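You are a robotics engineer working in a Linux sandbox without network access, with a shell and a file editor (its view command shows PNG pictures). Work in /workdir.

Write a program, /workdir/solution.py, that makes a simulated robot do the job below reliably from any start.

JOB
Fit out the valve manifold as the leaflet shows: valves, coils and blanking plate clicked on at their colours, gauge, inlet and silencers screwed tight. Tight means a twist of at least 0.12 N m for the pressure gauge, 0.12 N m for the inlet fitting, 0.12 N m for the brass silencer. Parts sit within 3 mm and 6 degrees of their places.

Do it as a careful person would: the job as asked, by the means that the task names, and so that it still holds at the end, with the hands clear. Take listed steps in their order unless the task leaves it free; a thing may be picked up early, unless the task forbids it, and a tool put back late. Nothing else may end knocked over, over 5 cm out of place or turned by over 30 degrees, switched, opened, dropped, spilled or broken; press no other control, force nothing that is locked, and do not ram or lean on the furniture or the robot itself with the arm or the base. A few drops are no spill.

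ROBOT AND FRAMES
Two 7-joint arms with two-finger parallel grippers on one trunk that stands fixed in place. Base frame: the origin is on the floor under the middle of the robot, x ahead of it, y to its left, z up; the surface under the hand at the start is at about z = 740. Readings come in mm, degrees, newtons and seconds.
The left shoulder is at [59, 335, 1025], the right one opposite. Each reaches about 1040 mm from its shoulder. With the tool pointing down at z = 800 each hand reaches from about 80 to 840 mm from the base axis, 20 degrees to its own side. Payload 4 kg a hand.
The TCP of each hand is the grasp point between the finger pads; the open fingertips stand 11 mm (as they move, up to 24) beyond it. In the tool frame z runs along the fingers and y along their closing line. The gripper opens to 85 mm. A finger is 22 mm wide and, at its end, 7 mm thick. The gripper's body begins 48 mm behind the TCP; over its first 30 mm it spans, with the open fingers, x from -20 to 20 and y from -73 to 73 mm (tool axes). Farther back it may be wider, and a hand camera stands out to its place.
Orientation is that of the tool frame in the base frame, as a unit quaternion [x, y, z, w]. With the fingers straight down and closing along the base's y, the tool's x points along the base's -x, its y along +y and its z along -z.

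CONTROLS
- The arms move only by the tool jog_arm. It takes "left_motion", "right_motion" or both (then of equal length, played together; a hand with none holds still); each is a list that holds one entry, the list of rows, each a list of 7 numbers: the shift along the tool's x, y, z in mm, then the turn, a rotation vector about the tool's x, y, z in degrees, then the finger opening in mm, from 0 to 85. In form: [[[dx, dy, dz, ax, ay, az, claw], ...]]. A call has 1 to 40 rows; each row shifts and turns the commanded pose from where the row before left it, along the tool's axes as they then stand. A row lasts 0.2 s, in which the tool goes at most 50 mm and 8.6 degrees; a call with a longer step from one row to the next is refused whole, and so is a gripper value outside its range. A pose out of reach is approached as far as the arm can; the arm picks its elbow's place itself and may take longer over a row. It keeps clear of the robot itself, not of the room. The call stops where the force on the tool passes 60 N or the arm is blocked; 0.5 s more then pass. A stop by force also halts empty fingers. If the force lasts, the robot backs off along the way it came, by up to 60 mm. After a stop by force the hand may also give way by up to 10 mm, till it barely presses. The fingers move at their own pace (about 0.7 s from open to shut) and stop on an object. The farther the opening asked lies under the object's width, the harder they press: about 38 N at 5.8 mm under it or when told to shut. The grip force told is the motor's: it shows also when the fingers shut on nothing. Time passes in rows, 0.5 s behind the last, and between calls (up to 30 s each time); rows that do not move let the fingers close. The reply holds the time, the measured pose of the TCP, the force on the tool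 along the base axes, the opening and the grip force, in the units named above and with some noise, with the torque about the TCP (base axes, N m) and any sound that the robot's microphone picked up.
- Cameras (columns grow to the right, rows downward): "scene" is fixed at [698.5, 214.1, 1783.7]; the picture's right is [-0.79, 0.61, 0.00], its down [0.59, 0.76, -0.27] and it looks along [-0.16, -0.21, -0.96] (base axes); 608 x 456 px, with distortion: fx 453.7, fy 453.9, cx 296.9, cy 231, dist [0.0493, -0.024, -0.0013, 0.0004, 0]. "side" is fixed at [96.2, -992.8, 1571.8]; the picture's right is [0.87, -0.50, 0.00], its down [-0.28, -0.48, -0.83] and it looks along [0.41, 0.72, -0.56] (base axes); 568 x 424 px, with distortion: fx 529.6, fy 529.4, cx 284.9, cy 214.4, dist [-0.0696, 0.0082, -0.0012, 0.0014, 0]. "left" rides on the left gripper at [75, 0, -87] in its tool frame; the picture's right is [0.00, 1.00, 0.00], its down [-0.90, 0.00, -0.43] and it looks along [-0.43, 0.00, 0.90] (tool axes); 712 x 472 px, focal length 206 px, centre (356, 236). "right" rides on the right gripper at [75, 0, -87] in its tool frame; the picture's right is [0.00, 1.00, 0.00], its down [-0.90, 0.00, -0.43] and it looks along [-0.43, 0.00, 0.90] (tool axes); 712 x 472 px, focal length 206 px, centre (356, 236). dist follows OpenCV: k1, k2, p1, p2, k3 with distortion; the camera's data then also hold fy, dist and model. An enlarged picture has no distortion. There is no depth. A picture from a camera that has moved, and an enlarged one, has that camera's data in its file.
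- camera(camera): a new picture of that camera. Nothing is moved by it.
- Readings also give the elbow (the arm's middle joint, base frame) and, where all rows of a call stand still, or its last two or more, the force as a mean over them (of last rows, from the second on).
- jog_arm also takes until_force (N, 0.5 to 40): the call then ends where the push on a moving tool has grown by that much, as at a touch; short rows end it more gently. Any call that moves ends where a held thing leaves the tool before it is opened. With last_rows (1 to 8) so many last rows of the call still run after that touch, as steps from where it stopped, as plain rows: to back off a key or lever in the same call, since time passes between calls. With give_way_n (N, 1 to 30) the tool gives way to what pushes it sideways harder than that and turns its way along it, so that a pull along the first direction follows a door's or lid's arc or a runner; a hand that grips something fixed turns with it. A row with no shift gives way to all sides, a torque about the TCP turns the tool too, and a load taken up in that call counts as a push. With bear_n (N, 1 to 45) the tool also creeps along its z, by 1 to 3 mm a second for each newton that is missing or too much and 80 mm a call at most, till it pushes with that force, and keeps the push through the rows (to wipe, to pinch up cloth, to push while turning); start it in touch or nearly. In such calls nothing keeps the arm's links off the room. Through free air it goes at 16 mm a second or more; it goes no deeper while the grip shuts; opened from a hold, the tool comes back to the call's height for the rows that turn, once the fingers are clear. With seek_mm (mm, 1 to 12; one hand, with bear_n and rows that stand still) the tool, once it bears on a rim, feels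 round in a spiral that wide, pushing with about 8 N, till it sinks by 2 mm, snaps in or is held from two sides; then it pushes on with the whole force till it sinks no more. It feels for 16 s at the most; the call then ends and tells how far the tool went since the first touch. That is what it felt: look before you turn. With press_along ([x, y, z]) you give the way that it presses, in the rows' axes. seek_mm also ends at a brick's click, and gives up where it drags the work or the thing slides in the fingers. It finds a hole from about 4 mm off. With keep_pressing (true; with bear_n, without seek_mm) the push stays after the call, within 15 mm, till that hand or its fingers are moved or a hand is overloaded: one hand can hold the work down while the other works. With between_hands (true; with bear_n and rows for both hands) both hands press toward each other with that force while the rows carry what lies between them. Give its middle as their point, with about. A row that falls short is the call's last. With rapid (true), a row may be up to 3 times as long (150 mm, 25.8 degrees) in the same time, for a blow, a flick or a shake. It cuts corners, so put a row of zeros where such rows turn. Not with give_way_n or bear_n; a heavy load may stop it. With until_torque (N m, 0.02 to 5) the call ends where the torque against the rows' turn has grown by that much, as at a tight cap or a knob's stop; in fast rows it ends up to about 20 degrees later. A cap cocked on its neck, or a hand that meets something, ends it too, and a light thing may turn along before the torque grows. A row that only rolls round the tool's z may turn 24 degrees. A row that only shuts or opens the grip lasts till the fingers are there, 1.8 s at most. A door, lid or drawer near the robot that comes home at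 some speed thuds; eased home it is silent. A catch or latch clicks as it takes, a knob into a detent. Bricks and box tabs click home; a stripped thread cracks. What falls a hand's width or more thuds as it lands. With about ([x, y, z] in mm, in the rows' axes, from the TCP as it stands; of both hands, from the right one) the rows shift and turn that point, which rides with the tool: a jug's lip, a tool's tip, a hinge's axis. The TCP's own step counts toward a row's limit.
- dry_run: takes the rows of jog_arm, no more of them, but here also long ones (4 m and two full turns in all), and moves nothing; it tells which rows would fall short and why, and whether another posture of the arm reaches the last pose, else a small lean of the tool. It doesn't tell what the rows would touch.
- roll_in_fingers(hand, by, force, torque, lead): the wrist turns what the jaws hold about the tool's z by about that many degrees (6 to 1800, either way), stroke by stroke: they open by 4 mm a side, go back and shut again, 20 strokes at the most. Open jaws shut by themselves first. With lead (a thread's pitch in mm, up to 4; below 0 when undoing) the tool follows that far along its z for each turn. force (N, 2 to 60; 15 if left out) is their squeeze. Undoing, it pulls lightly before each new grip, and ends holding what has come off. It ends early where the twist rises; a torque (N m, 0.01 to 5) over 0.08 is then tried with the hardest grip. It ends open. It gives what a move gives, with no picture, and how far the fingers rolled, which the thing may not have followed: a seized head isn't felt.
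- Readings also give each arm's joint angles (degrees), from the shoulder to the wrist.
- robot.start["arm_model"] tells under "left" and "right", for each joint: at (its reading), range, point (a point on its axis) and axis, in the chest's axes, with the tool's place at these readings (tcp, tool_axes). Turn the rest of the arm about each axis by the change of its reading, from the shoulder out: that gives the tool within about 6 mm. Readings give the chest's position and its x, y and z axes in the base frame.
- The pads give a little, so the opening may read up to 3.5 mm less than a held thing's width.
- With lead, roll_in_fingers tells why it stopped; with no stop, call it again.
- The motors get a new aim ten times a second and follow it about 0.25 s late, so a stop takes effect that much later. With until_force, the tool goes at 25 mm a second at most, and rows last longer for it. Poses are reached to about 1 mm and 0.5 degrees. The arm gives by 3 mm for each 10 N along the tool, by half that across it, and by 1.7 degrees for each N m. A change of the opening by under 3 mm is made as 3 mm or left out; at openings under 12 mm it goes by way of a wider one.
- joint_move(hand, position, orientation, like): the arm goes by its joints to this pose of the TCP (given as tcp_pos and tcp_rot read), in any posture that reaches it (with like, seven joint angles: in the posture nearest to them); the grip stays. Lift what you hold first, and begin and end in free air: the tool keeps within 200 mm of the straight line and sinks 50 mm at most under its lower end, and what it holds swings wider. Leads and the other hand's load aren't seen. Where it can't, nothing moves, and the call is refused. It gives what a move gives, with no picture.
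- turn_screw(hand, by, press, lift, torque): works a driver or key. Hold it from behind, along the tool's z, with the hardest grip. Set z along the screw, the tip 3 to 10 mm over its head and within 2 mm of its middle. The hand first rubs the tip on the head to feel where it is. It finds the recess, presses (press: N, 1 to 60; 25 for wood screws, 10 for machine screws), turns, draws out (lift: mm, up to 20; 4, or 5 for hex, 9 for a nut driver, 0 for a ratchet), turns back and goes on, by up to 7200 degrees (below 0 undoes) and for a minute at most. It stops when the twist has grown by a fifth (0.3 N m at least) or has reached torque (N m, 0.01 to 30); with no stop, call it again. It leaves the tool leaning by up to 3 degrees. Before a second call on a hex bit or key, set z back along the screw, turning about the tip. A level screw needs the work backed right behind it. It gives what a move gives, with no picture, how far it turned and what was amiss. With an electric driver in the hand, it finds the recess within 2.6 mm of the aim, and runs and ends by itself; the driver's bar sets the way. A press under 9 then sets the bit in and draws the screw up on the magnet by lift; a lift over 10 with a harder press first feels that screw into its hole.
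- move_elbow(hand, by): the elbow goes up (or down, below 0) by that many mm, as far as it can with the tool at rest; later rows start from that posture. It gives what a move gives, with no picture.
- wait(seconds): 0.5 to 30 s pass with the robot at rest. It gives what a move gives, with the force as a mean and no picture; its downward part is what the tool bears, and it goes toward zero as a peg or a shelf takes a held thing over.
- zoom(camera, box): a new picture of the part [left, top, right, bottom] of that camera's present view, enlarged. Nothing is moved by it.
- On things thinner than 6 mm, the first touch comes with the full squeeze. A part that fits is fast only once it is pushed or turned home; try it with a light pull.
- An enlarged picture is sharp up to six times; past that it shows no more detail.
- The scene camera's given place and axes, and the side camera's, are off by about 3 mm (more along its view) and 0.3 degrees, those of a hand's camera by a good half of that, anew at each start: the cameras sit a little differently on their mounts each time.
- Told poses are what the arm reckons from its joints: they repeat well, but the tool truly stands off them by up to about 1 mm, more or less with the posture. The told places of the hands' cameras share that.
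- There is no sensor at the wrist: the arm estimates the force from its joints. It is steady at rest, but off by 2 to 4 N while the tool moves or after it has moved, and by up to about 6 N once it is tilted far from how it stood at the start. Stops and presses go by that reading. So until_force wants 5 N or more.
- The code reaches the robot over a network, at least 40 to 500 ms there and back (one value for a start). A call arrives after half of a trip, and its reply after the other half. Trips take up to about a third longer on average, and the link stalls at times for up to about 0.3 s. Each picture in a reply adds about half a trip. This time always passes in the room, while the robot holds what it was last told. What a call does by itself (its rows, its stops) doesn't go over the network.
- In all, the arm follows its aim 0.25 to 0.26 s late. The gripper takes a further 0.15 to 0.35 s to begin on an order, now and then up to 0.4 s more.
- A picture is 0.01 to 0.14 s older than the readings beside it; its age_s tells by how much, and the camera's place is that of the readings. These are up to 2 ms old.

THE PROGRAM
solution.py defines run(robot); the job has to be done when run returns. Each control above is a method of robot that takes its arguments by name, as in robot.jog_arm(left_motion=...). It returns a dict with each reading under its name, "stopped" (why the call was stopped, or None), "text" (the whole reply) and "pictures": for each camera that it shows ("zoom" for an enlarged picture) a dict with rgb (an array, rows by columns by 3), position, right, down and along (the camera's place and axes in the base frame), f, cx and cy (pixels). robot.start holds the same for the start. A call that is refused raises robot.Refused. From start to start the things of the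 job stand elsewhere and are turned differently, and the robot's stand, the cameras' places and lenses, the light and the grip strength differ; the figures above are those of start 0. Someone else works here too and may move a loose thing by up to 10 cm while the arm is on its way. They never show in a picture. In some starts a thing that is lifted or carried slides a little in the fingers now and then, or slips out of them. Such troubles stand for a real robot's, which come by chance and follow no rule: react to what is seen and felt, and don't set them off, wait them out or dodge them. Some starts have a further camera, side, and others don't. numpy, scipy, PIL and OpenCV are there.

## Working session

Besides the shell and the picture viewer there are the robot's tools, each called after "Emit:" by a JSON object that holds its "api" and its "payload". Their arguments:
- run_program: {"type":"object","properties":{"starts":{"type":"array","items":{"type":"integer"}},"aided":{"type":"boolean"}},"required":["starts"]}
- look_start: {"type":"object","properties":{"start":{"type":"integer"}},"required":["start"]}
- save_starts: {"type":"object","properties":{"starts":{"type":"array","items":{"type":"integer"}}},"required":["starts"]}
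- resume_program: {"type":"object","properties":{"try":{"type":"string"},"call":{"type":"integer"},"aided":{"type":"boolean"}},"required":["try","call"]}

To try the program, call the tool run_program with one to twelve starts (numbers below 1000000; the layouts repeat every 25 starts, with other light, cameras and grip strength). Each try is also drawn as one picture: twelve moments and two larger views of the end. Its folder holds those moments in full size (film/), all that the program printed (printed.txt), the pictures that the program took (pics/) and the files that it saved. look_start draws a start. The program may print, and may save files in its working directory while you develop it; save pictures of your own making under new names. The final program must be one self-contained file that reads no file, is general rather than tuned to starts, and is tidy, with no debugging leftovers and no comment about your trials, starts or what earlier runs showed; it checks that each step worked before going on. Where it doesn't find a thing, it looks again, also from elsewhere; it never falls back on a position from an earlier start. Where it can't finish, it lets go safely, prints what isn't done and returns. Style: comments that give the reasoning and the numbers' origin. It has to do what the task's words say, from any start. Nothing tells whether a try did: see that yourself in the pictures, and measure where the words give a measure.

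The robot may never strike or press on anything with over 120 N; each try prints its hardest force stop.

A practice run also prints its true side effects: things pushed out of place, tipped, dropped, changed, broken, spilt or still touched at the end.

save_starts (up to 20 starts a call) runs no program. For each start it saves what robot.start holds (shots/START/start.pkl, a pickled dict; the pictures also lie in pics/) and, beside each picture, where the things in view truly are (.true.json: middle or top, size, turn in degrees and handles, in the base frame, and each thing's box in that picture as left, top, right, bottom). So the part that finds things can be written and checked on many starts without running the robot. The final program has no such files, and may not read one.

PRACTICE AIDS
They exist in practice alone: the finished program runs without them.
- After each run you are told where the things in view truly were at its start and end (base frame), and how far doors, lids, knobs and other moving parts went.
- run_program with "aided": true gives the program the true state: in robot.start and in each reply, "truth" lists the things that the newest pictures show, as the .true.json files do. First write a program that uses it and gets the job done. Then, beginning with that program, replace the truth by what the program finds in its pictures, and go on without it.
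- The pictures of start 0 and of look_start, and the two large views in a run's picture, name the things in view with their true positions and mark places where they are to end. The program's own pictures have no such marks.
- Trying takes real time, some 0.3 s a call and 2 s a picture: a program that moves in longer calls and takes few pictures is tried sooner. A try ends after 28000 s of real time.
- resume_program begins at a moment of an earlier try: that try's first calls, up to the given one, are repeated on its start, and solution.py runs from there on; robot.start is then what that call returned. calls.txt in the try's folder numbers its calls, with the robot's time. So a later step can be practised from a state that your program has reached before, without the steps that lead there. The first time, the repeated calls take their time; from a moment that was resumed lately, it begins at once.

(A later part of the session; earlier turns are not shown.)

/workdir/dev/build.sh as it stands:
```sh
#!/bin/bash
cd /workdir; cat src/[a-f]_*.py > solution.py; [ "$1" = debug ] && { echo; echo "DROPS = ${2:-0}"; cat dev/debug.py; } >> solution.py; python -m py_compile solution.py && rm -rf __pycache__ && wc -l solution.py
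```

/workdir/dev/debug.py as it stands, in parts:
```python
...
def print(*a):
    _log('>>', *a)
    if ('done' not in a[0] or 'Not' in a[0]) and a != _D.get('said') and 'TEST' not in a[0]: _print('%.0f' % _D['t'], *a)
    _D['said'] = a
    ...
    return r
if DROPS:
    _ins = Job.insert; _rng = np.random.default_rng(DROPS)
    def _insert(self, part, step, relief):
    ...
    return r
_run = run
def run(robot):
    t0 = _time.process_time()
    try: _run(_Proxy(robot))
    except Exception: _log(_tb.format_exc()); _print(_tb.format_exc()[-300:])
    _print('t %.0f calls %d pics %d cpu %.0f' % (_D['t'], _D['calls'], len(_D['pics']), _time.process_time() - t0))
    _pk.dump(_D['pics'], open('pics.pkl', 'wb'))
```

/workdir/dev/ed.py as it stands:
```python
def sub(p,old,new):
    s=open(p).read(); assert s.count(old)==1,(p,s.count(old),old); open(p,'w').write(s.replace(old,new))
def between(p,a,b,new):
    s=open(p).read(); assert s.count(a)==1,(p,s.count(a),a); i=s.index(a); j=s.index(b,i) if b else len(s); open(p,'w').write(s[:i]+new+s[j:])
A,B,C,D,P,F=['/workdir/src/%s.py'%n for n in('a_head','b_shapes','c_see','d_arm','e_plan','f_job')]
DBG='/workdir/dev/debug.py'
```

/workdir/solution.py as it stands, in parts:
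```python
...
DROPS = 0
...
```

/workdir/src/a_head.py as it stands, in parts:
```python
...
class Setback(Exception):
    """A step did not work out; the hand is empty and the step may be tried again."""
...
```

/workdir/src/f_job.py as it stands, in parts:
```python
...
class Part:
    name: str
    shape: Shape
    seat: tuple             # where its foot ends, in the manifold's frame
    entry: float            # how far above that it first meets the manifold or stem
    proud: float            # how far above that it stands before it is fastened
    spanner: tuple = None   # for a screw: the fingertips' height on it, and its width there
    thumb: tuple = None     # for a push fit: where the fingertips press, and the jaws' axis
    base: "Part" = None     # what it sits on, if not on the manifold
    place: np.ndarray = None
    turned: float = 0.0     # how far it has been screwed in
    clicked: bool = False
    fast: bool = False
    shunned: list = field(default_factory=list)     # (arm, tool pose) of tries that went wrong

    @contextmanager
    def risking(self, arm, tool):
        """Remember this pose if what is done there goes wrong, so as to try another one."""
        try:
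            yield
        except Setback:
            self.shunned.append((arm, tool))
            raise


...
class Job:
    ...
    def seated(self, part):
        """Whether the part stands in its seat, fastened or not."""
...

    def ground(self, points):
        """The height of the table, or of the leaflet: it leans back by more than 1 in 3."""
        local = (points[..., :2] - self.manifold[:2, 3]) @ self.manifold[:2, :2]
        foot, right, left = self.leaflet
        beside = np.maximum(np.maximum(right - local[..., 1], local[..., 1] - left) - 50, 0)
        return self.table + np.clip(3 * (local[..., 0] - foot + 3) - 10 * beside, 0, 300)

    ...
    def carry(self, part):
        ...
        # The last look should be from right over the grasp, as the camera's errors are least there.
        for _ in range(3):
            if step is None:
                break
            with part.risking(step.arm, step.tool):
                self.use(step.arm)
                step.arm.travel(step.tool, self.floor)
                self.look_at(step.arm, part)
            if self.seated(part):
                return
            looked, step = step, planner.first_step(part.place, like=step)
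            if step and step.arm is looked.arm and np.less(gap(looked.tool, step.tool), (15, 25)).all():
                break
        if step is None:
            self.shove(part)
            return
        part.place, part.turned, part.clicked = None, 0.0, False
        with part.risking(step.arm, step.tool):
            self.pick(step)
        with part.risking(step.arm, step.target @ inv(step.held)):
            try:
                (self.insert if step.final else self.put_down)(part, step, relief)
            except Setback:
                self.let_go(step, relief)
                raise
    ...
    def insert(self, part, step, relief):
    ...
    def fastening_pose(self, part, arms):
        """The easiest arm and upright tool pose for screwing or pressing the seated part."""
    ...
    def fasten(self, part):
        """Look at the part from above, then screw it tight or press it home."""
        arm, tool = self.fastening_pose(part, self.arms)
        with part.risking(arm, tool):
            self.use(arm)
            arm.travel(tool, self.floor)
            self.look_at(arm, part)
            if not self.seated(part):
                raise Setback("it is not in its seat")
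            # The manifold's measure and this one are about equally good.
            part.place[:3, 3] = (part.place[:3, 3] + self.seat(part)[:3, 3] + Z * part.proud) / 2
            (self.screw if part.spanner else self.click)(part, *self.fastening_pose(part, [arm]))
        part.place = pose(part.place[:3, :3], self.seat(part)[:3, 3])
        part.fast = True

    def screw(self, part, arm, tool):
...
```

View /workdir/v/a.png

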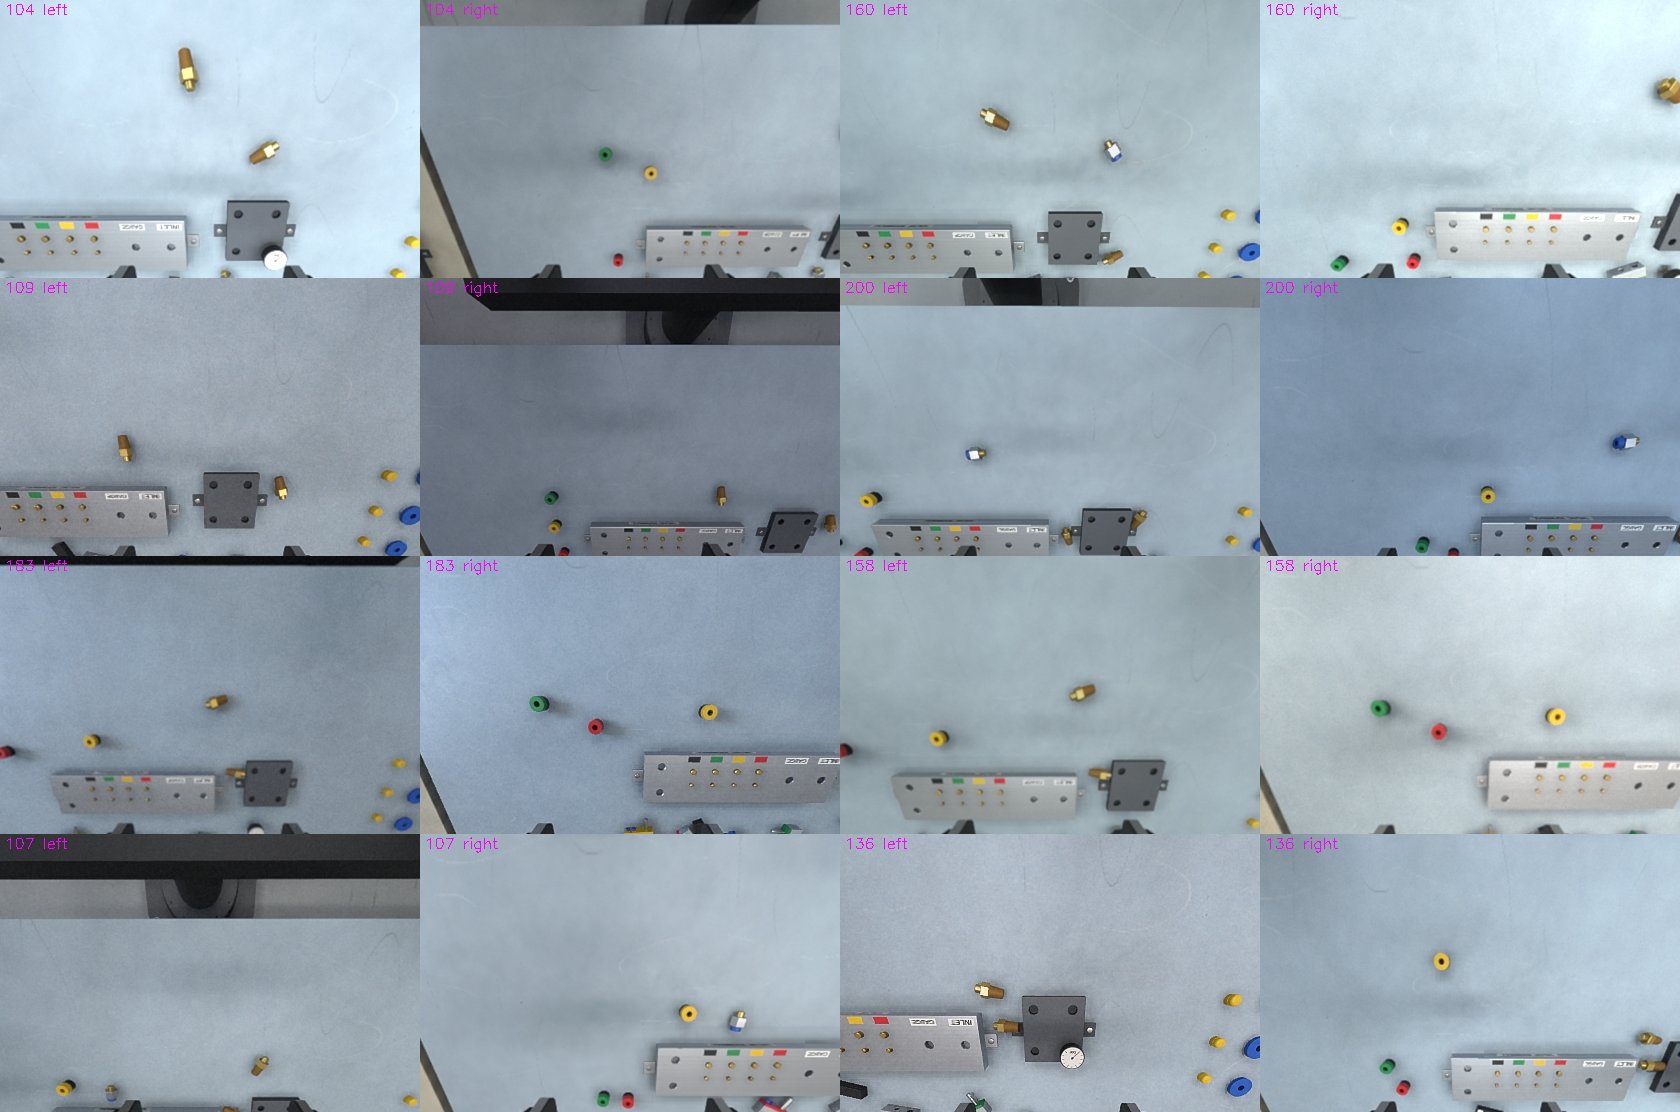

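```bash
cd /workdir && cat > /tmp/e.py <<'EOF'
import sys; sys.path.insert(0,'/workdir/dev')
from ed import *
sub(F,'''    clicked: bool = False
''','''    clicked: bool = False
    misses: int = 0         # how often it would not fasten since it was put in
''')
sub(F,'''    def ground(self, points):''','''    def ready(self, part):
        """Whether to fasten it; what has failed at that twice is taken out and put in anew."""
        return self.seated(part) and part.misses < 2

    def ground(self, points):''')
sub(F,'''            if self.seated(part):
                return
''','''            if self.ready(part):
                return
''')
sub(F,"part.place, part.turned, part.clicked = None, 0.0, False","part.place, part.turned, part.clicked, part.misses = None, 0.0, False, 0")
sub(F,'''            (self.screw if part.spanner else self.click)(part, *self.fastening_pose(part, [arm]))
''','''            part.misses += 1
            (self.screw if part.spanner else self.click)(part, *self.fastening_pose(part, [arm]))
''')
sub(F,'''        part.fast = True
''','''        part.fast, part.misses = True, 0
''')
sub(F,'''        if self.seated(part):
            self.fasten(part)''','''        if self.ready(part):
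            self.fasten(part)''')
sub(DBG,'if DROPS:\n','''if DROPS == -1:
    _cl = Job.click; _sc = Job.screw
    def _click(self, part, arm, tool):
        part.n = getattr(part, 'n', 0) + 1
        _cl(self, part, arm, tool)
        if part.n <= 2 and part.name in ('yellow valve', 'blanking plate', 'red coil'): part.clicked = False; raise Setback('FAKE no click')
    def _screw(self, part, arm, tool):
        part.n = getattr(part, 'n', 0) + 1
        if part.n <= 2 and part.name in ('front silencer', 'pressure gauge', 'inlet fitting'): raise Setback('FAKE not tight')
        _sc(self, part, arm, tool)
    Job.click = _click; Job.screw = _screw
if DROPS > 0:
''')
EOF
python /tmp/e.py; dev/build.sh debug
```

```text
1739 solution.py
```

Emit:
{"api": "run_program", "payload": {"starts": [104,160,109,200,183,158,125,186], "aided": true}}

```text
start 104: the program ran to its end; ended at 1253 s after 527 calls; force stops 0; side effects: none; picture: runs/023_start104/film.png
truly, at the start (base frame, mm): inlet fitting middle [694.0, 184.0, 751.0], turned 28.0 degrees; pressure gauge middle [632.0, 260.0, 766.0], turned -90.0 degrees; brass silencer middle [468.0, 231.0, 750.0], turned -58.0 degrees; brass silencer middle [372.0, 123.0, 750.0], turned -170.0 degrees; red valve middle [753.0, -50.0, 751.0], turned 45.0 degrees; yellow valve middle [727.0, -252.0, 751.0], turned -175.0 degrees; green valve middle [729.0, 76.0, 769.0], turned -98.0 degrees; blanking plate middle [764.0, -166.0, 748.0], turned -136.0 degrees; red coil middle [654.0, -315.0, 753.0], turned 17.0 degrees; yellow coil middle [451.0, -245.0, 753.0], turned -84.0 degrees; green coil middle [416.0, -332.0, 753.0], turned 127.0 degrees; rod end middle [547.0, 515.0, 748.0], turned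 -90.0 degrees; rod end middle [617.0, 515.0, 748.0], turned -90.0 degrees
truly, at the end (base frame, mm): inlet fitting middle [617.0, 85.0, 776.0], turned -76.0 degrees; pressure gauge middle [617.0, 25.0, 779.0], turned -33.0 degrees; brass silencer middle [591.0, -218.0, 781.0], turned -75.0 degrees; brass silencer middle [643.0, -218.0, 781.0], turned 88.0 degrees; red valve middle [617.0, -40.0, 797.0], turned -90.0 degrees; yellow valve middle [617.0, -80.0, 797.0], turned -90.0 degrees; green valve middle [617.0, -120.0, 797.0], turned -90.0 degrees; blanking plate middle [617.0, -160.0, 776.0], turned -90.0 degrees; red coil middle [634.0, -40.0, 811.0], turned 136.0 degrees; yellow coil middle [634.0, -80.0, 811.0], turned -2.0 degrees; green coil middle [634.0, -120.0, 811.0], turned -76.0 degrees; rod end middle [547.0, 515.0, 748.0], turned -90.0 degrees; blue cap middle [547.0, 590.0, 745.0], turned -90.0 degrees; rod end middle [617.0, 515.0, 748.0], turned -90.0 degrees; blue cap middle [627.0, 590.0, 745.0], turned -90.0 degrees; rod end middle [687.0, 515.0, 748.0], turned -90.0 degrees
770 red valve: the fingers did not close on it
1253 The manifold is fitted out.
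t 1253 calls 527 pics 77 cpu 153

start 160: the program ran to its end; ended at 1123 s after 464 calls; force stops 0; side effects: none; picture: runs/023_start160/film.png
truly, at the start (base frame, mm): inlet fitting middle [436.0, 334.0, 751.0], turned 38.0 degrees; pressure gauge middle [709.0, 276.0, 759.0], turned -69.0 degrees; brass silencer middle [638.0, 360.0, 750.0], turned 117.0 degrees; brass silencer middle [392.0, 149.0, 750.0], turned 64.0 degrees; red valve middle [745.0, 23.0, 769.0], turned -102.0 degrees; yellow valve middle [757.0, -205.0, 751.0], turned -2.0 degrees; green valve middle [723.0, 193.0, 751.0], turned 10.0 degrees; blanking plate middle [759.0, -85.0, 748.0], turned 30.0 degrees; red coil middle [677.0, -251.0, 753.0], turned -109.0 degrees; yellow coil middle [601.0, -266.0, 753.0], turned 74.0 degrees; green coil middle [682.0, -400.0, 753.0], turned 0.0 degrees; rod end middle [547.0, 565.0, 748.0], turned -90.0 degrees; rod end middle [617.0, 565.0, 748.0], turned -90.0 degrees
truly, at the end (base frame, mm): inlet fitting middle [617.0, 135.0, 776.0], turned 75.0 degrees; pressure gauge middle [617.0, 75.0, 779.0], turned -21.0 degrees; brass silencer middle [591.0, -168.0, 781.0], turned 75.0 degrees; brass silencer middle [643.0, -168.0, 781.0], turned 48.0 degrees; red valve middle [617.0, 10.0, 797.0], turned -90.0 degrees; yellow valve middle [617.0, -30.0, 797.0], turned -90.0 degrees; green valve middle [617.0, -70.0, 797.0], turned -90.0 degrees; blanking plate middle [617.0, -110.0, 776.0], turned -90.0 degrees; red coil middle [634.0, 10.0, 811.0], turned -45.0 degrees; yellow coil middle [634.0, -30.0, 811.0], turned -139.0 degrees; green coil middle [634.0, -70.0, 811.0], turned 165.0 degrees; rod end middle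 [547.0, 565.0, 748.0], turned -90.0 degrees; blue cap middle [547.0, 640.0, 745.0], turned -90.0 degrees; rod end middle [617.0, 565.0, 748.0], turned -90.0 degrees; blue cap middle [627.0, 640.0, 745.0], turned -90.0 degrees; rod end middle [687.0, 565.0, 748.0], turned -90.0 degrees
1123 The manifold is fitted out.
t 1123 calls 464 pics 59 cpu 109

start 109: the program ran to its end; ended at 1252 s after 529 calls; force stops 0; side effects: none; picture: runs/023_start109/film.png
truly, at the start (base frame, mm): inlet fitting middle [741.0, 79.0, 751.0], turned 173.0 degrees; pressure gauge middle [741.0, 199.0, 759.0], turned 76.0 degrees; brass silencer middle [569.0, 272.0, 750.0], turned -164.0 degrees; brass silencer middle [500.0, -3.0, 750.0], turned -173.0 degrees; red valve middle [754.0, -107.0, 751.0], turned -29.0 degrees; yellow valve middle [762.0, -339.0, 751.0], turned 39.0 degrees; green valve middle [773.0, -55.0, 751.0], turned -173.0 degrees; blanking plate middle [724.0, -171.0, 748.0], turned 109.0 degrees; red coil middle [655.0, -376.0, 753.0], turned -112.0 degrees; yellow coil middle [574.0, -384.0, 753.0], turned 152.0 degrees; green coil middle [502.0, -382.0, 753.0], turned -82.0 degrees; rod end middle [547.0, 465.0, 748.0], turned -90.0 degrees; rod end middle [617.0, 465.0, 748.0], turned -90.0 degrees
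truly, at the end (base frame, mm): inlet fitting middle [617.0, 35.0, 776.0], turned -45.0 degrees; pressure gauge middle [617.0, -25.0, 779.0], turned 1.0 degrees; brass silencer middle [591.0, -268.0, 781.0], turned -90.0 degrees; brass silencer middle [643.0, -268.0, 781.0], turned -90.0 degrees; red valve middle [617.0, -90.0, 797.0], turned -90.0 degrees; yellow valve middle [617.0, -130.0, 797.0], turned -90.0 degrees; green valve middle [617.0, -170.0, 797.0], turned -90.0 degrees; blanking plate middle [617.0, -210.0, 776.0], turned -90.0 degrees; red coil middle [634.0, -90.0, 811.0], turned -29.0 degrees; yellow coil middle [634.0, -130.0, 811.0], turned 70.0 degrees; green coil middle [634.0, -170.0, 811.0], turned -8.0 degrees; rod end middle [547.0, 465.0, 748.0], turned -90.0 degrees; blue cap middle [547.0, 540.0, 745.0], turned -90.0 degrees; rod end middle [617.0, 465.0, 748.0], turned -90.0 degrees; blue cap middle [627.0, 540.0, 745.0], turned -90.0 degrees; rod end middle [687.0, 465.0, 748.0], turned -90.0 degrees
418 inlet fitting: it slipped out of the fingers
1252 The manifold is fitted out.
t 1252 calls 529 pics 77 cpu 188

start 200: the program ran to its end; ended at 1268 s after 516 calls; force stops 0; side effects: none; picture: runs/023_start200/film.png
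truly, at the start (base frame, mm): inlet fitting middle [432.0, -21.0, 751.0], turned -83.0 degrees; pressure gauge middle [676.0, 354.0, 759.0], turned -153.0 degrees; brass silencer middle [564.0, 297.0, 750.0], turned -23.0 degrees; brass silencer middle [605.0, 150.0, 750.0], turned -73.0 degrees; red valve middle [723.0, -58.0, 751.0], turned 90.0 degrees; yellow valve middle [750.0, -290.0, 751.0], turned -101.0 degrees; green valve middle [773.0, 123.0, 751.0], turned 113.0 degrees; blanking plate middle [773.0, -187.0, 748.0], turned 133.0 degrees; red coil middle [652.0, -306.0, 753.0], turned 173.0 degrees; yellow coil middle [519.0, -240.0, 753.0], turned 19.0 degrees; green coil middle [625.0, -366.0, 753.0], turned -122.0 degrees
truly, at the end (base frame, mm): inlet fitting middle [617.0, 85.0, 776.0], turned -76.0 degrees; pressure gauge middle [617.0, 25.0, 779.0], turned -89.0 degrees; brass silencer middle [591.0, -218.0, 781.0], turned -106.0 degrees; brass silencer middle [643.0, -218.0, 781.0], turned 150.0 degrees; red valve middle [617.0, -40.0, 797.0], turned -90.0 degrees; yellow valve middle [617.0, -80.0, 797.0], turned -90.0 degrees; green valve middle [617.0, -120.0, 797.0], turned -90.0 degrees; blanking plate middle [617.0, -160.0, 776.0], turned -90.0 degrees; red coil middle [634.0, -40.0, 811.0], turned 137.0 degrees; yellow coil middle [634.0, -80.0, 811.0], turned 15.0 degrees; green coil middle [634.0, -120.0, 811.0], turned -134.0 degrees; rod end middle [547.0, 515.0, 748.0], turned -90.0 degrees; blue cap middle [547.0, 590.0, 745.0], turned -90.0 degrees; rod end middle [617.0, 515.0, 748.0], turned -90.0 degrees; blue cap middle [627.0, 590.0, 745.0], turned -90.0 degrees; rod end middle [687.0, 515.0, 748.0], turned -90.0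 degrees
307 front silencer: it slipped out of the fingers
1268 The manifold is fitted out.
t 1268 calls 516 pics 74 cpu 155

start 183: the program ran to its end; ended at 1328 s after 499 calls; force stops 0; side effects: none; picture: runs/023_start183/film.png
truly, at the start (base frame, mm): inlet fitting middle [711.0, 14.0, 751.0], turned -104.0 degrees; pressure gauge middle [665.0, 262.0, 759.0], turned 67.0 degrees; brass silencer middle [373.0, 162.0, 750.0], turned 110.0 degrees; brass silencer middle [518.0, 206.0, 750.0], turned -96.0 degrees; red valve middle [729.0, -101.0, 751.0], turned -49.0 degrees; yellow valve middle [694.0, -208.0, 751.0], turned 172.0 degrees; green valve middle [716.0, 117.0, 751.0], turned -108.0 degrees; blanking plate middle [702.0, -64.0, 748.0], turned 116.0 degrees; red coil middle [471.0, -286.0, 753.0], turned 21.0 degrees; yellow coil middle [448.0, -94.0, 753.0], turned -54.0 degrees; green coil middle [435.0, -378.0, 753.0], turned 178.0 degrees
truly, at the end (base frame, mm): inlet fitting middle [567.0, 135.0, 776.0], turned -75.0 degrees; pressure gauge middle [567.0, 75.0, 779.0], turned 83.0 degrees; brass silencer middle [593.0, -168.0, 781.0], turned -75.0 degrees; brass silencer middle [541.0, -168.0, 781.0], turned 74.0 degrees; red valve middle [567.0, 10.0, 797.0], turned -90.0 degrees; yellow valve middle [567.0, -30.0, 797.0], turned -90.0 degrees; green valve middle [567.0, -70.0, 797.0], turned -90.0 degrees; blanking plate middle [567.0, -110.0, 776.0], turned -90.0 degrees; red coil middle [584.0, 10.0, 811.0], turned -27.0 degrees; yellow coil middle [584.0, -30.0, 811.0], turned -89.0 degrees; green coil middle [584.0, -70.0, 811.0], turned -171.0 degrees; rod end middle [497.0, 565.0, 748.0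], turned -90.0 degrees; rod end middle [567.0, 565.0, 748.0], turned -90.0 degrees; blue cap middle [497.0, 640.0, 745.0], turned -90.0 degrees; blue cap middle [577.0, 640.0, 745.0], turned -90.0 degrees; rod end middle [637.0, 565.0, 748.0], turned -90.0 degrees
1328 The manifold is fitted out.
t 1328 calls 499 pics 73 cpu 143

start 158: the program ran to its end; ended at 1202 s after 465 calls; force stops 0; side effects: none; picture: runs/023_start158/film.png
truly, at the start (base frame, mm): inlet fitting middle [711.0, 14.0, 751.0], turned -104.0 degrees; pressure gauge middle [665.0, 262.0, 759.0], turned 67.0 degrees; brass silencer middle [373.0, 162.0, 750.0], turned 110.0 degrees; brass silencer middle [518.0, 206.0, 750.0], turned -96.0 degrees; red valve middle [729.0, -101.0, 751.0], turned -49.0 degrees; yellow valve middle [694.0, -208.0, 751.0], turned 172.0 degrees; green valve middle [716.0, 117.0, 751.0], turned -108.0 degrees; blanking plate middle [702.0, -64.0, 748.0], turned 116.0 degrees; red coil middle [471.0, -286.0, 753.0], turned 21.0 degrees; yellow coil middle [448.0, -94.0, 753.0], turned -54.0 degrees; green coil middle [435.0, -378.0, 753.0], turned 178.0 degrees
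truly, at the end (base frame, mm): inlet fitting middle [567.0, 135.0, 776.0], turned -116.0 degrees; pressure gauge middle [567.0, 75.0, 779.0], turned 79.0 degrees; brass silencer middle [593.0, -168.0, 781.0], turned -75.0 degrees; brass silencer middle [541.0, -168.0, 781.0], turned 76.0 degrees; red valve middle [567.0, 10.0, 797.0], turned -90.0 degrees; yellow valve middle [567.0, -30.0, 797.0], turned -90.0 degrees; green valve middle [567.0, -70.0, 797.0], turned -90.0 degrees; blanking plate middle [567.0, -110.0, 776.0], turned -90.0 degrees; red coil middle [584.0, 10.0, 811.0], turned -22.0 degrees; yellow coil middle [584.0, -30.0, 811.0], turned -86.0 degrees; green coil middle [584.0, -70.0, 811.0], turned 103.0 degrees; rod end middle [497.0, 565.0, 748.0], turned -90.0 degrees; rod end middle [567.0, 565.0, 748.0], turned -90.0 degrees; blue cap middle [497.0, 640.0, 745.0], turned -90.0 degrees; blue cap middle [577.0, 640.0, 745.0], turned -90.0 degrees; rod end middle [637.0, 565.0, 748.0], turned -90.0 degrees
1202 The manifold is fitted out.
t 1202 calls 465 pics 62 cpu 132

start 125: the program ran to its end; ended at 1671 s after 601 calls; force stops 0; side effects: none; picture: runs/023_start125/film.png
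truly, at the start (base frame, mm): inlet fitting middle [432.0, -21.0, 751.0], turned -83.0 degrees; pressure gauge middle [676.0, 354.0, 759.0], turned -153.0 degrees; brass silencer middle [564.0, 297.0, 750.0], turned -23.0 degrees; brass silencer middle [605.0, 150.0, 750.0], turned -73.0 degrees; red valve middle [723.0, -58.0, 751.0], turned 90.0 degrees; yellow valve middle [750.0, -290.0, 751.0], turned -101.0 degrees; green valve middle [773.0, 123.0, 751.0], turned 113.0 degrees; blanking plate middle [773.0, -187.0, 748.0], turned 133.0 degrees; red coil middle [652.0, -306.0, 753.0], turned 173.0 degrees; yellow coil middle [519.0, -240.0, 753.0], turned 19.0 degrees; green coil middle [625.0, -366.0, 753.0], turned -122.0 degrees; rod end middle [547.0, 515.0, 748.0], turned -90.0 degrees; rod end middle [617.0, 515.0, 748.0], turned -90.0 degrees
truly, at the end (base frame, mm): inlet fitting middle [617.0, 85.0, 776.0], turned -76.0 degrees; pressure gauge middle [617.0, 25.0, 779.0], turned -152.0 degrees; brass silencer middle [591.0, -218.0, 781.0], turned 75.0 degrees; brass silencer middle [643.0, -218.0, 781.0], turned 17.0 degrees; red valve middle [617.0, -40.0, 797.0], turned -90.0 degrees; yellow valve middle [617.0, -80.0, 797.0], turned -90.0 degrees; green valve middle [617.0, -120.0, 797.0], turned -90.0 degrees; blanking plate middle [617.0, -160.0, 776.0], turned -90.0 degrees; red coil middle [634.0, -40.0, 811.0], turned -150.0 degrees; yellow coil middle [634.0, -80.0, 811.0], turned -33.0 degrees; green coil middle [634.0, -120.0, 811.0], turned -58.0 degrees; rod end middle [547.0, 515.0, 748.0], turned -90.0 degrees; blue cap middle [547.0, 590.0, 745.0], turned -90.0 degrees; rod end middle [617.0, 515.0, 748.0], turned -90.0 degrees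; blue cap middle [627.0, 590.0, 745.0], turned -90.0 degrees; rod end middle [687.0, 515.0, 748.0], turned -90.0 degrees
148 rear silencer: the fingers did not close on it
295 rear silencer: held like this it can't be put in
1296 green valve: the fingers did not close on it
1671 The manifold is fitted out.
t 1671 calls 601 pics 100 cpu 210

start 186: the program ran to its end; ended at 1574 s after 624 calls; force stops 0; side effects: none; picture: runs/023_start186/film.png
truly, at the start (base frame, mm): inlet fitting middle [734.0, 274.0, 751.0], turned 55.0 degrees; pressure gauge middle [582.0, 360.0, 766.0], turned -90.0 degrees; brass silencer middle [540.0, 252.0, 752.0], turned -91.0 degrees; brass silencer middle [485.0, 230.0, 750.0], turned 78.0 degrees; red valve middle [737.0, 18.0, 751.0], turned -24.0 degrees; yellow valve middle [724.0, -168.0, 751.0], turned -135.0 degrees; green valve middle [705.0, 163.0, 751.0], turned -165.0 degrees; blanking plate middle [663.0, -69.0, 748.0], turned -17.0 degrees; red coil middle [592.0, -254.0, 753.0], turned 155.0 degrees; yellow coil middle [355.0, -159.0, 753.0], turned 176.0 degrees; green coil middle [542.0, -279.0, 753.0], turned -5.0 degrees
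truly, at the end (base frame, mm): inlet fitting middle [567.0, 185.0, 776.0], turned -36.0 degrees; pressure gauge middle [567.0, 125.0, 779.0], turned -59.0 degrees; brass silencer middle [541.0, -118.0, 781.0], turned -179.0 degrees; brass silencer middle [593.0, -118.0, 781.0], turned 75.0 degrees; red valve middle [567.0, 60.0, 797.0], turned -90.0 degrees; yellow valve middle [567.0, 20.0, 797.0], turned -90.0 degrees; green valve middle [567.0, -20.0, 797.0], turned -90.0 degrees; blanking plate middle [567.0, -60.0, 776.0], turned -90.0 degrees; red coil middle [584.0, 60.0, 811.0], turned -45.0 degrees; yellow coil middle [584.0, 20.0, 811.0], turned 143.0 degrees; green coil middle [584.0, -20.0, 811.0], turned -58.0 degrees; rod end middle [497.0, 615.0, 748.0], turned -90.0 degrees; rod end middle [567.0, 615.0, 748.0], turned -90.0 degrees; blue cap middle [497.0, 690.0, 745.0], turned -90.0 degrees; green gear shaft middle [547.0, -717.0, 788.0], turned -90.0 degrees; rod end middle [637.0, 615.0, 748.0], turned -90.0 degrees
534 inlet fitting: it slipped out of the fingers
1205 green valve: the fingers did not close on it
1375 blanking plate: it slipped out of the fingers
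1574 The manifold is fitted out.
t 1574 calls 624 pics 101 cpu 217
```

```bash
cd /workdir && python - <<'EOF'
import glob,re,collections,pickle
import numpy as np
T=collections.defaultdict(list)
for f in sorted(glob.glob('runs/01[79]*/log.txt')+glob.glob('runs/023*/log.txt')):
    tot=0;n=0
    for l in open(f):
        if '. roll' in l: tot+=float(re.search(r'rolled ([-\d.]+)',l).group(1)); n+=1
        m=re.search(r'>> (.*): done',l)
        if m and tot: T[m.group(1).split()[-1]].append(int(tot)); tot=0
for k,v in T.items(): print(k,sorted(v))
print(pickle.load(open('shots/100/start.pkl','rb'))['left_tcp_pos'])
EOF
grep -n 'roll' runs/023_start104/calls.txt | head -3 | cut -c1-400; grep -h '. roll' runs/023_start104/log.txt | head -4 | cut -c1-260
python - <<'EOF'
import sys; sys.path.insert(0,'/workdir/dev')
from ed import *
sub(DBG,'if DROPS == -1:\n','def _fakes():\n')
sub(DBG,'if DROPS > 0:\n','def _drops():\n')
sub(DBG,'''    t0 = _time.process_time()
''','''    t0 = _time.process_time()
    if DROPS: (_fakes if abs(robot.start['left_tcp_pos'][0] - FAKE_X) < 0.3 else _drops)()
''')
import pickle
x=pickle.load(open('/workdir/shots/100/start.pkl','rb'))['left_tcp_pos'][0]
sub(DBG,'_run = run\n','FAKE_X = %s\n_run = run\n'%x)
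EOF
dev/build.sh debug 1
```

```text
silencer [1061, 1061, 1061, 1062, 1063, 1065, 1065, 1065, 1065, 1065, 1065, 1068, 1069, 1069, 1069, 1069, 1070, 1070, 1071, 1071, 1071, 1071, 1071, 1071, 1073, 1073, 1074, 1079, 1080, 1081, 1081, 1081, 1081, 1081, 1083, 1091, 1094, 1095, 1123, 1133]
fitting [1060, 1060, 1061, 1064, 1064, 1064, 1070, 1074, 1074, 1074, 1074, 1074, 1078, 1079, 1090, 1094, 1094, 1099, 1100, 1103]
gauge [1059, 1060, 1061, 1061, 1061, 1062, 1063, 1063, 1063, 1064, 1065, 1066, 1071, 1071, 1071, 1073, 1075, 1079, 1080, 1083]
[501.0, 210.8, 997.3]
91:91 251.7 s roll_in_fingers
92:92 276.9 s roll_in_fingers
123:123 390.1 s roll_in_fingers
   3.1 #2       posture l elbow off 5 dy 5 roll err 0 [ -6  36 -34  48  19 101 152]
   5.0 #4       posture r elbow off 67 dy 52 roll err 10 [-15  42 -64  47  39 106 141]
  16.3 #13      posture r elbow off 45 dy -43 roll err -9 [-67  16 -56  93  13  78  97]
  19.1 #15      posture l elbow off 40 dy 29 roll err -6 [ 18  54 -35  56  28  78 147]
1741 solution.py
```

Emit:
{"api": "run_program", "payload": {"starts": [100,7,9,10], "aided": true}}

```text
start 100: the program ran to its end; ended at 4467 s after 2515 calls; force stops 0; side effects: none; picture: runs/024_start100/film.png
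truly, at the start (base frame, mm): inlet fitting middle [432.0, -21.0, 751.0], turned -83.0 degrees; pressure gauge middle [676.0, 354.0, 759.0], turned -153.0 degrees; brass silencer middle [564.0, 297.0, 750.0], turned -23.0 degrees; brass silencer middle [605.0, 150.0, 750.0], turned -73.0 degrees; red valve middle [723.0, -58.0, 751.0], turned 90.0 degrees; yellow valve middle [750.0, -290.0, 751.0], turned -101.0 degrees; green valve middle [773.0, 123.0, 751.0], turned 113.0 degrees; blanking plate middle [773.0, -187.0, 748.0], turned 133.0 degrees; red coil middle [652.0, -306.0, 753.0], turned 173.0 degrees; yellow coil middle [519.0, -240.0, 753.0], turned 19.0 degrees; green coil middle [625.0, -366.0, 753.0], turned -122.0 degrees; rod end middle [547.0, 515.0, 748.0], turned -90.0 degrees; rod end middle [617.0, 515.0, 748.0], turned -90.0 degrees; rod end middle [687.0, 515.0, 748.0], turned -90.0 degrees
truly, at the end (base frame, mm): inlet fitting middle [617.0, 85.0, 776.0], turned -74.0 degrees; pressure gauge middle [617.0, 25.0, 779.0], turned 65.0 degrees; brass silencer middle [591.0, -218.0, 781.0], turned 74.0 degrees; brass silencer middle [643.0, -218.0, 781.0], turned 141.0 degrees; red valve middle [690.0, -1.0, 760.0], turned 3.0 degrees; yellow valve middle [639.0, -55.0, 784.0], turned 20.0 degrees; green valve middle [617.0, -120.0, 797.0], turned -90.0 degrees; blanking plate middle [617.0, -160.0, 776.0], turned -90.0 degrees; red coil middle [693.0, -23.0, 757.0], turned 12.0 degrees; yellow coil middle [653.0, -38.0, 780.0], turned 8.0 degrees; green coil middle [634.0, -120.0, 811.0], turned 26.0 degrees; rod end middle [547.0, 515.0, 748.0], turned -90.0 degrees; blue cap middle [547.0, 590.0, 745.0], turned -90.0 degrees; rod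 end middle [617.0, 515.0, 748.0], turned -90.0 degrees; blue cap middle [627.0, 590.0, 745.0], turned -90.0 degrees; rod end middle [687.0, 515.0, 748.0], turned -90.0 degrees
332 front silencer: FAKE not tight
502 inlet fitting: FAKE not tight
636 pressure gauge: it is no longer where it was
736 pressure gauge: FAKE not tight
1026 yellow valve: FAKE no click
1051 yellow valve: it did not click
1081 Something popped loose.
1288 blanking plate: FAKE no click
1313 blanking plate: it did not click
1342 Something popped loose.
1490 red coil: FAKE no click
1515 red coil: it slipped out of the fingers
1542 Something popped loose.
1546 red valve: it is not in its seat
1731 red coil: it did not click
1757 red coil: it slipped out of the fingers
1794 Something popped loose.
1804 red valve: it is no longer where it was
2073 red coil: it did not click
2133 Something popped loose.
2139 red valve: it is no longer where it was
2235 yellow valve: it slipped out of the fingers
2293 Something popped loose.
2503 red coil: it did not click
2564 Something popped loose.
2575 red valve: it is no longer where it was
2977 red coil: it did not click
3029 Something popped loose.
3032 red valve: it is not in its seat
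3217 red coil: it did not click
3241 red coil: it slipped out of the fingers
3276 Something popped loose.
3285 red valve: it is no longer where it was
3564 red coil: it slipped out of the fingers
3621 Something popped loose.
3690 yellow coil: it is no longer where it was
3745 yellow coil: the left arm can't reach the pose
3797 yellow coil: it is no longer where it was
3854 yellow coil: the left arm can't reach the pose
3996 yellow coil: it is no longer where it was
4053 yellow coil: the left arm can't reach the pose
4149 yellow coil: it is no longer where it was
4226 yellow coil: it slipped out of the fingers
4277 Something popped loose.
4280 yellow valve: it is no longer where it was
4303 yellow valve: something lies too near its seat
4467 Not done: red valve, yellow valve, red coil, yellow coil
t 4467 calls 2515 pics 387 cpu 1121

start 7: the program ran to its end; ended at 2208 s after 1038 calls; force stops 0; side effects: none; picture: runs/024_start7/film.png
truly, at the start (base frame, mm): inlet fitting middle [526.0, -165.0, 751.0], turned -7.0 degrees; pressure gauge middle [618.0, 243.0, 759.0], turned -146.0 degrees; brass silencer middle [465.0, 137.0, 750.0], turned -27.0 degrees; brass silencer middle [578.0, 89.0, 750.0], turned -115.0 degrees; red valve middle [700.0, -50.0, 751.0], turned 142.0 degrees; yellow valve middle [778.0, -230.0, 751.0], turned 9.0 degrees; green valve middle [709.0, 111.0, 751.0], turned 120.0 degrees; blanking plate middle [757.0, -135.0, 748.0], turned 74.0 degrees; red coil middle [685.0, -352.0, 753.0], turned 77.0 degrees; yellow coil middle [512.0, -253.0, 753.0], turned -77.0 degrees; green coil middle [681.0, -401.0, 753.0], turned 17.0 degrees
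truly, at the end (base frame, mm): inlet fitting middle [617.0, 35.0, 776.0], turned 14.0 degrees; pressure gauge middle [617.0, -25.0, 779.0], turned -113.0 degrees; brass silencer middle [591.0, -268.0, 781.0], turned -150.0 degrees; brass silencer middle [643.0, -268.0, 781.0], turned 30.0 degrees; red valve middle [617.0, -90.0, 797.0], turned -90.0 degrees; yellow valve middle [617.0, -130.0, 797.0], turned -90.0 degrees; green valve middle [617.0, -170.0, 797.0], turned -90.0 degrees; blanking plate middle [617.0, -210.0, 776.0], turned -90.0 degrees; red coil middle [634.0, -90.0, 811.0], turned 59.0 degrees; yellow coil middle [634.0, -130.0, 811.0], turned -175.0 degrees; green coil middle [604.0, -150.0, 806.0], turned 90.0 degrees; rod end middle [547.0, 465.0, 748.0], turned -90.0 degrees; blue cap middle [547.0, 540.0, 745.0], turned -90.0 degrees; rod end middle [617.0, 465.0, 748.0], turned -90.0 degrees; blue cap middle [627.0, 540.0, 745.0], turned -90.0 degrees; rod end middle [687.0, 465.0, 748.0], turned -90.0 degrees
1921 red coil: it doesn't go in
2182 green coil: there is no room to take it
2208 Not done: green coil
t 2208 calls 1038 pics 197 cpu 409

start 9: the program ran to its end; ended at 3255 s after 1389 calls; force stops 0; side effects: none; picture: runs/024_start9/film.png
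truly, at the start (base frame, mm): inlet fitting middle [741.0, 79.0, 751.0], turned 173.0 degrees; pressure gauge middle [741.0, 199.0, 759.0], turned 76.0 degrees; brass silencer middle [569.0, 272.0, 750.0], turned -164.0 degrees; brass silencer middle [500.0, -3.0, 750.0], turned -173.0 degrees; red valve middle [754.0, -107.0, 751.0], turned -29.0 degrees; yellow valve middle [762.0, -339.0, 751.0], turned 39.0 degrees; green valve middle [773.0, -55.0, 751.0], turned -173.0 degrees; blanking plate middle [724.0, -171.0, 748.0], turned 109.0 degrees; red coil middle [655.0, -376.0, 753.0], turned -112.0 degrees; yellow coil middle [574.0, -384.0, 753.0], turned 152.0 degrees; green coil middle [502.0, -382.0, 753.0], turned -82.0 degrees
truly, at the end (base frame, mm): inlet fitting middle [617.0, 35.0, 776.0], turned -165.0 degrees; pressure gauge middle [617.0, -25.0, 779.0], turned -64.0 degrees; brass silencer middle [591.0, -268.0, 781.0], turned -33.0 degrees; brass silencer middle [643.0, -268.0, 781.0], turned 105.0 degrees; red valve middle [617.0, -90.0, 797.0], turned -90.0 degrees; yellow valve middle [617.0, -130.0, 797.0], turned -91.0 degrees; green valve middle [617.0, -170.0, 797.0], turned -90.0 degrees; blanking plate middle [617.0, -210.0, 776.0], turned -90.0 degrees; red coil middle [634.0, -90.0, 811.0], turned -150.0 degrees; yellow coil middle [634.0, -130.0, 811.0], turned -15.0 degrees; green coil middle [634.0, -170.0, 811.0], turned -62.0 degrees; rod end middle [547.0, 465.0, 748.0], turned -90.0 degrees; blue cap middle [547.0, 540.0, 745.0], turned -90.0 degrees; rod end middle [617.0, 465.0, 748.0], turned -90.0 degrees; blue cap middle [627.0, 540.0, 745.0], turned -90.0 degrees; rod end middle [687.0, 465.0, 748.0], turned -90.0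 degrees
2078 red coil: the fingers met something on the way down
2440 green coil: it is no longer where it was
2897 green coil: something is on the spot where it was to be put
2897 Something popped loose.
3003 red coil: it is no longer where it was
3080 yellow coil: it slipped out of the fingers
3088 yellow coil: it is no longer where it was
3255 The manifold is fitted out.
t 3255 calls 1389 pics 320 cpu 695

start 10: the program ran to its end; ended at 2795 s after 1515 calls; force stops 0; side effects: none; picture: runs/024_start10/film.png
truly, at the start (base frame, mm): inlet fitting middle [436.0, 334.0, 751.0], turned 38.0 degrees; pressure gauge middle [709.0, 276.0, 759.0], turned -69.0 degrees; brass silencer middle [638.0, 360.0, 750.0], turned 117.0 degrees; brass silencer middle [392.0, 149.0, 750.0], turned 64.0 degrees; red valve middle [745.0, 23.0, 769.0], turned -102.0 degrees; yellow valve middle [757.0, -205.0, 751.0], turned -2.0 degrees; green valve middle [723.0, 193.0, 751.0], turned 10.0 degrees; blanking plate middle [759.0, -85.0, 748.0], turned 30.0 degrees; red coil middle [677.0, -251.0, 753.0], turned -109.0 degrees; yellow coil middle [601.0, -266.0, 753.0], turned 74.0 degrees; green coil middle [682.0, -400.0, 753.0], turned 0.0 degrees
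truly, at the end (base frame, mm): inlet fitting middle [617.0, 135.0, 776.0], turned 105.0 degrees; pressure gauge middle [617.0, 75.0, 779.0], turned 179.0 degrees; brass silencer middle [591.0, -168.0, 781.0], turned -138.0 degrees; brass silencer middle [643.0, -168.0, 781.0], turned 90.0 degrees; red valve middle [617.0, 10.0, 797.0], turned -90.0 degrees; yellow valve middle [617.0, -30.0, 797.0], turned -89.0 degrees; green valve middle [617.0, -70.0, 797.0], turned -90.0 degrees; blanking plate middle [617.0, -110.0, 776.0], turned -90.0 degrees; red coil middle [634.0, 10.0, 811.0], turned 92.0 degrees; yellow coil middle [634.0, -30.0, 811.0], turned 112.0 degrees; green coil middle [722.0, 9.0, 753.0], turned -15.0 degrees; rod end middle [547.0, 565.0, 748.0], turned -90.0 degrees; blue cap middle [547.0, 640.0, 745.0], turned -90.0 degrees; rod end middle [617.0, 565.0, 748.0], turned -90.0 degrees; blue cap middle [627.0, 640.0, 745.0], turned -90.0 degrees; rod end middle [687.0, 565.0, 748.0], turned -90.0 degrees
325 front silencer: the fingers did not close on it
508 front silencer: it slipped out of the fingers
1528 yellow valve: it slipped out of the fingers
1954 blanking plate: it slipped out of the fingers
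2273 Something popped loose.
2334 Something popped loose.
2455 red coil: it slipped out of the fingers
2716 green coil: the left arm can't reach the pose
2795 Not done: green coil
t 2795 calls 1515 pics 260 cpu 666
```

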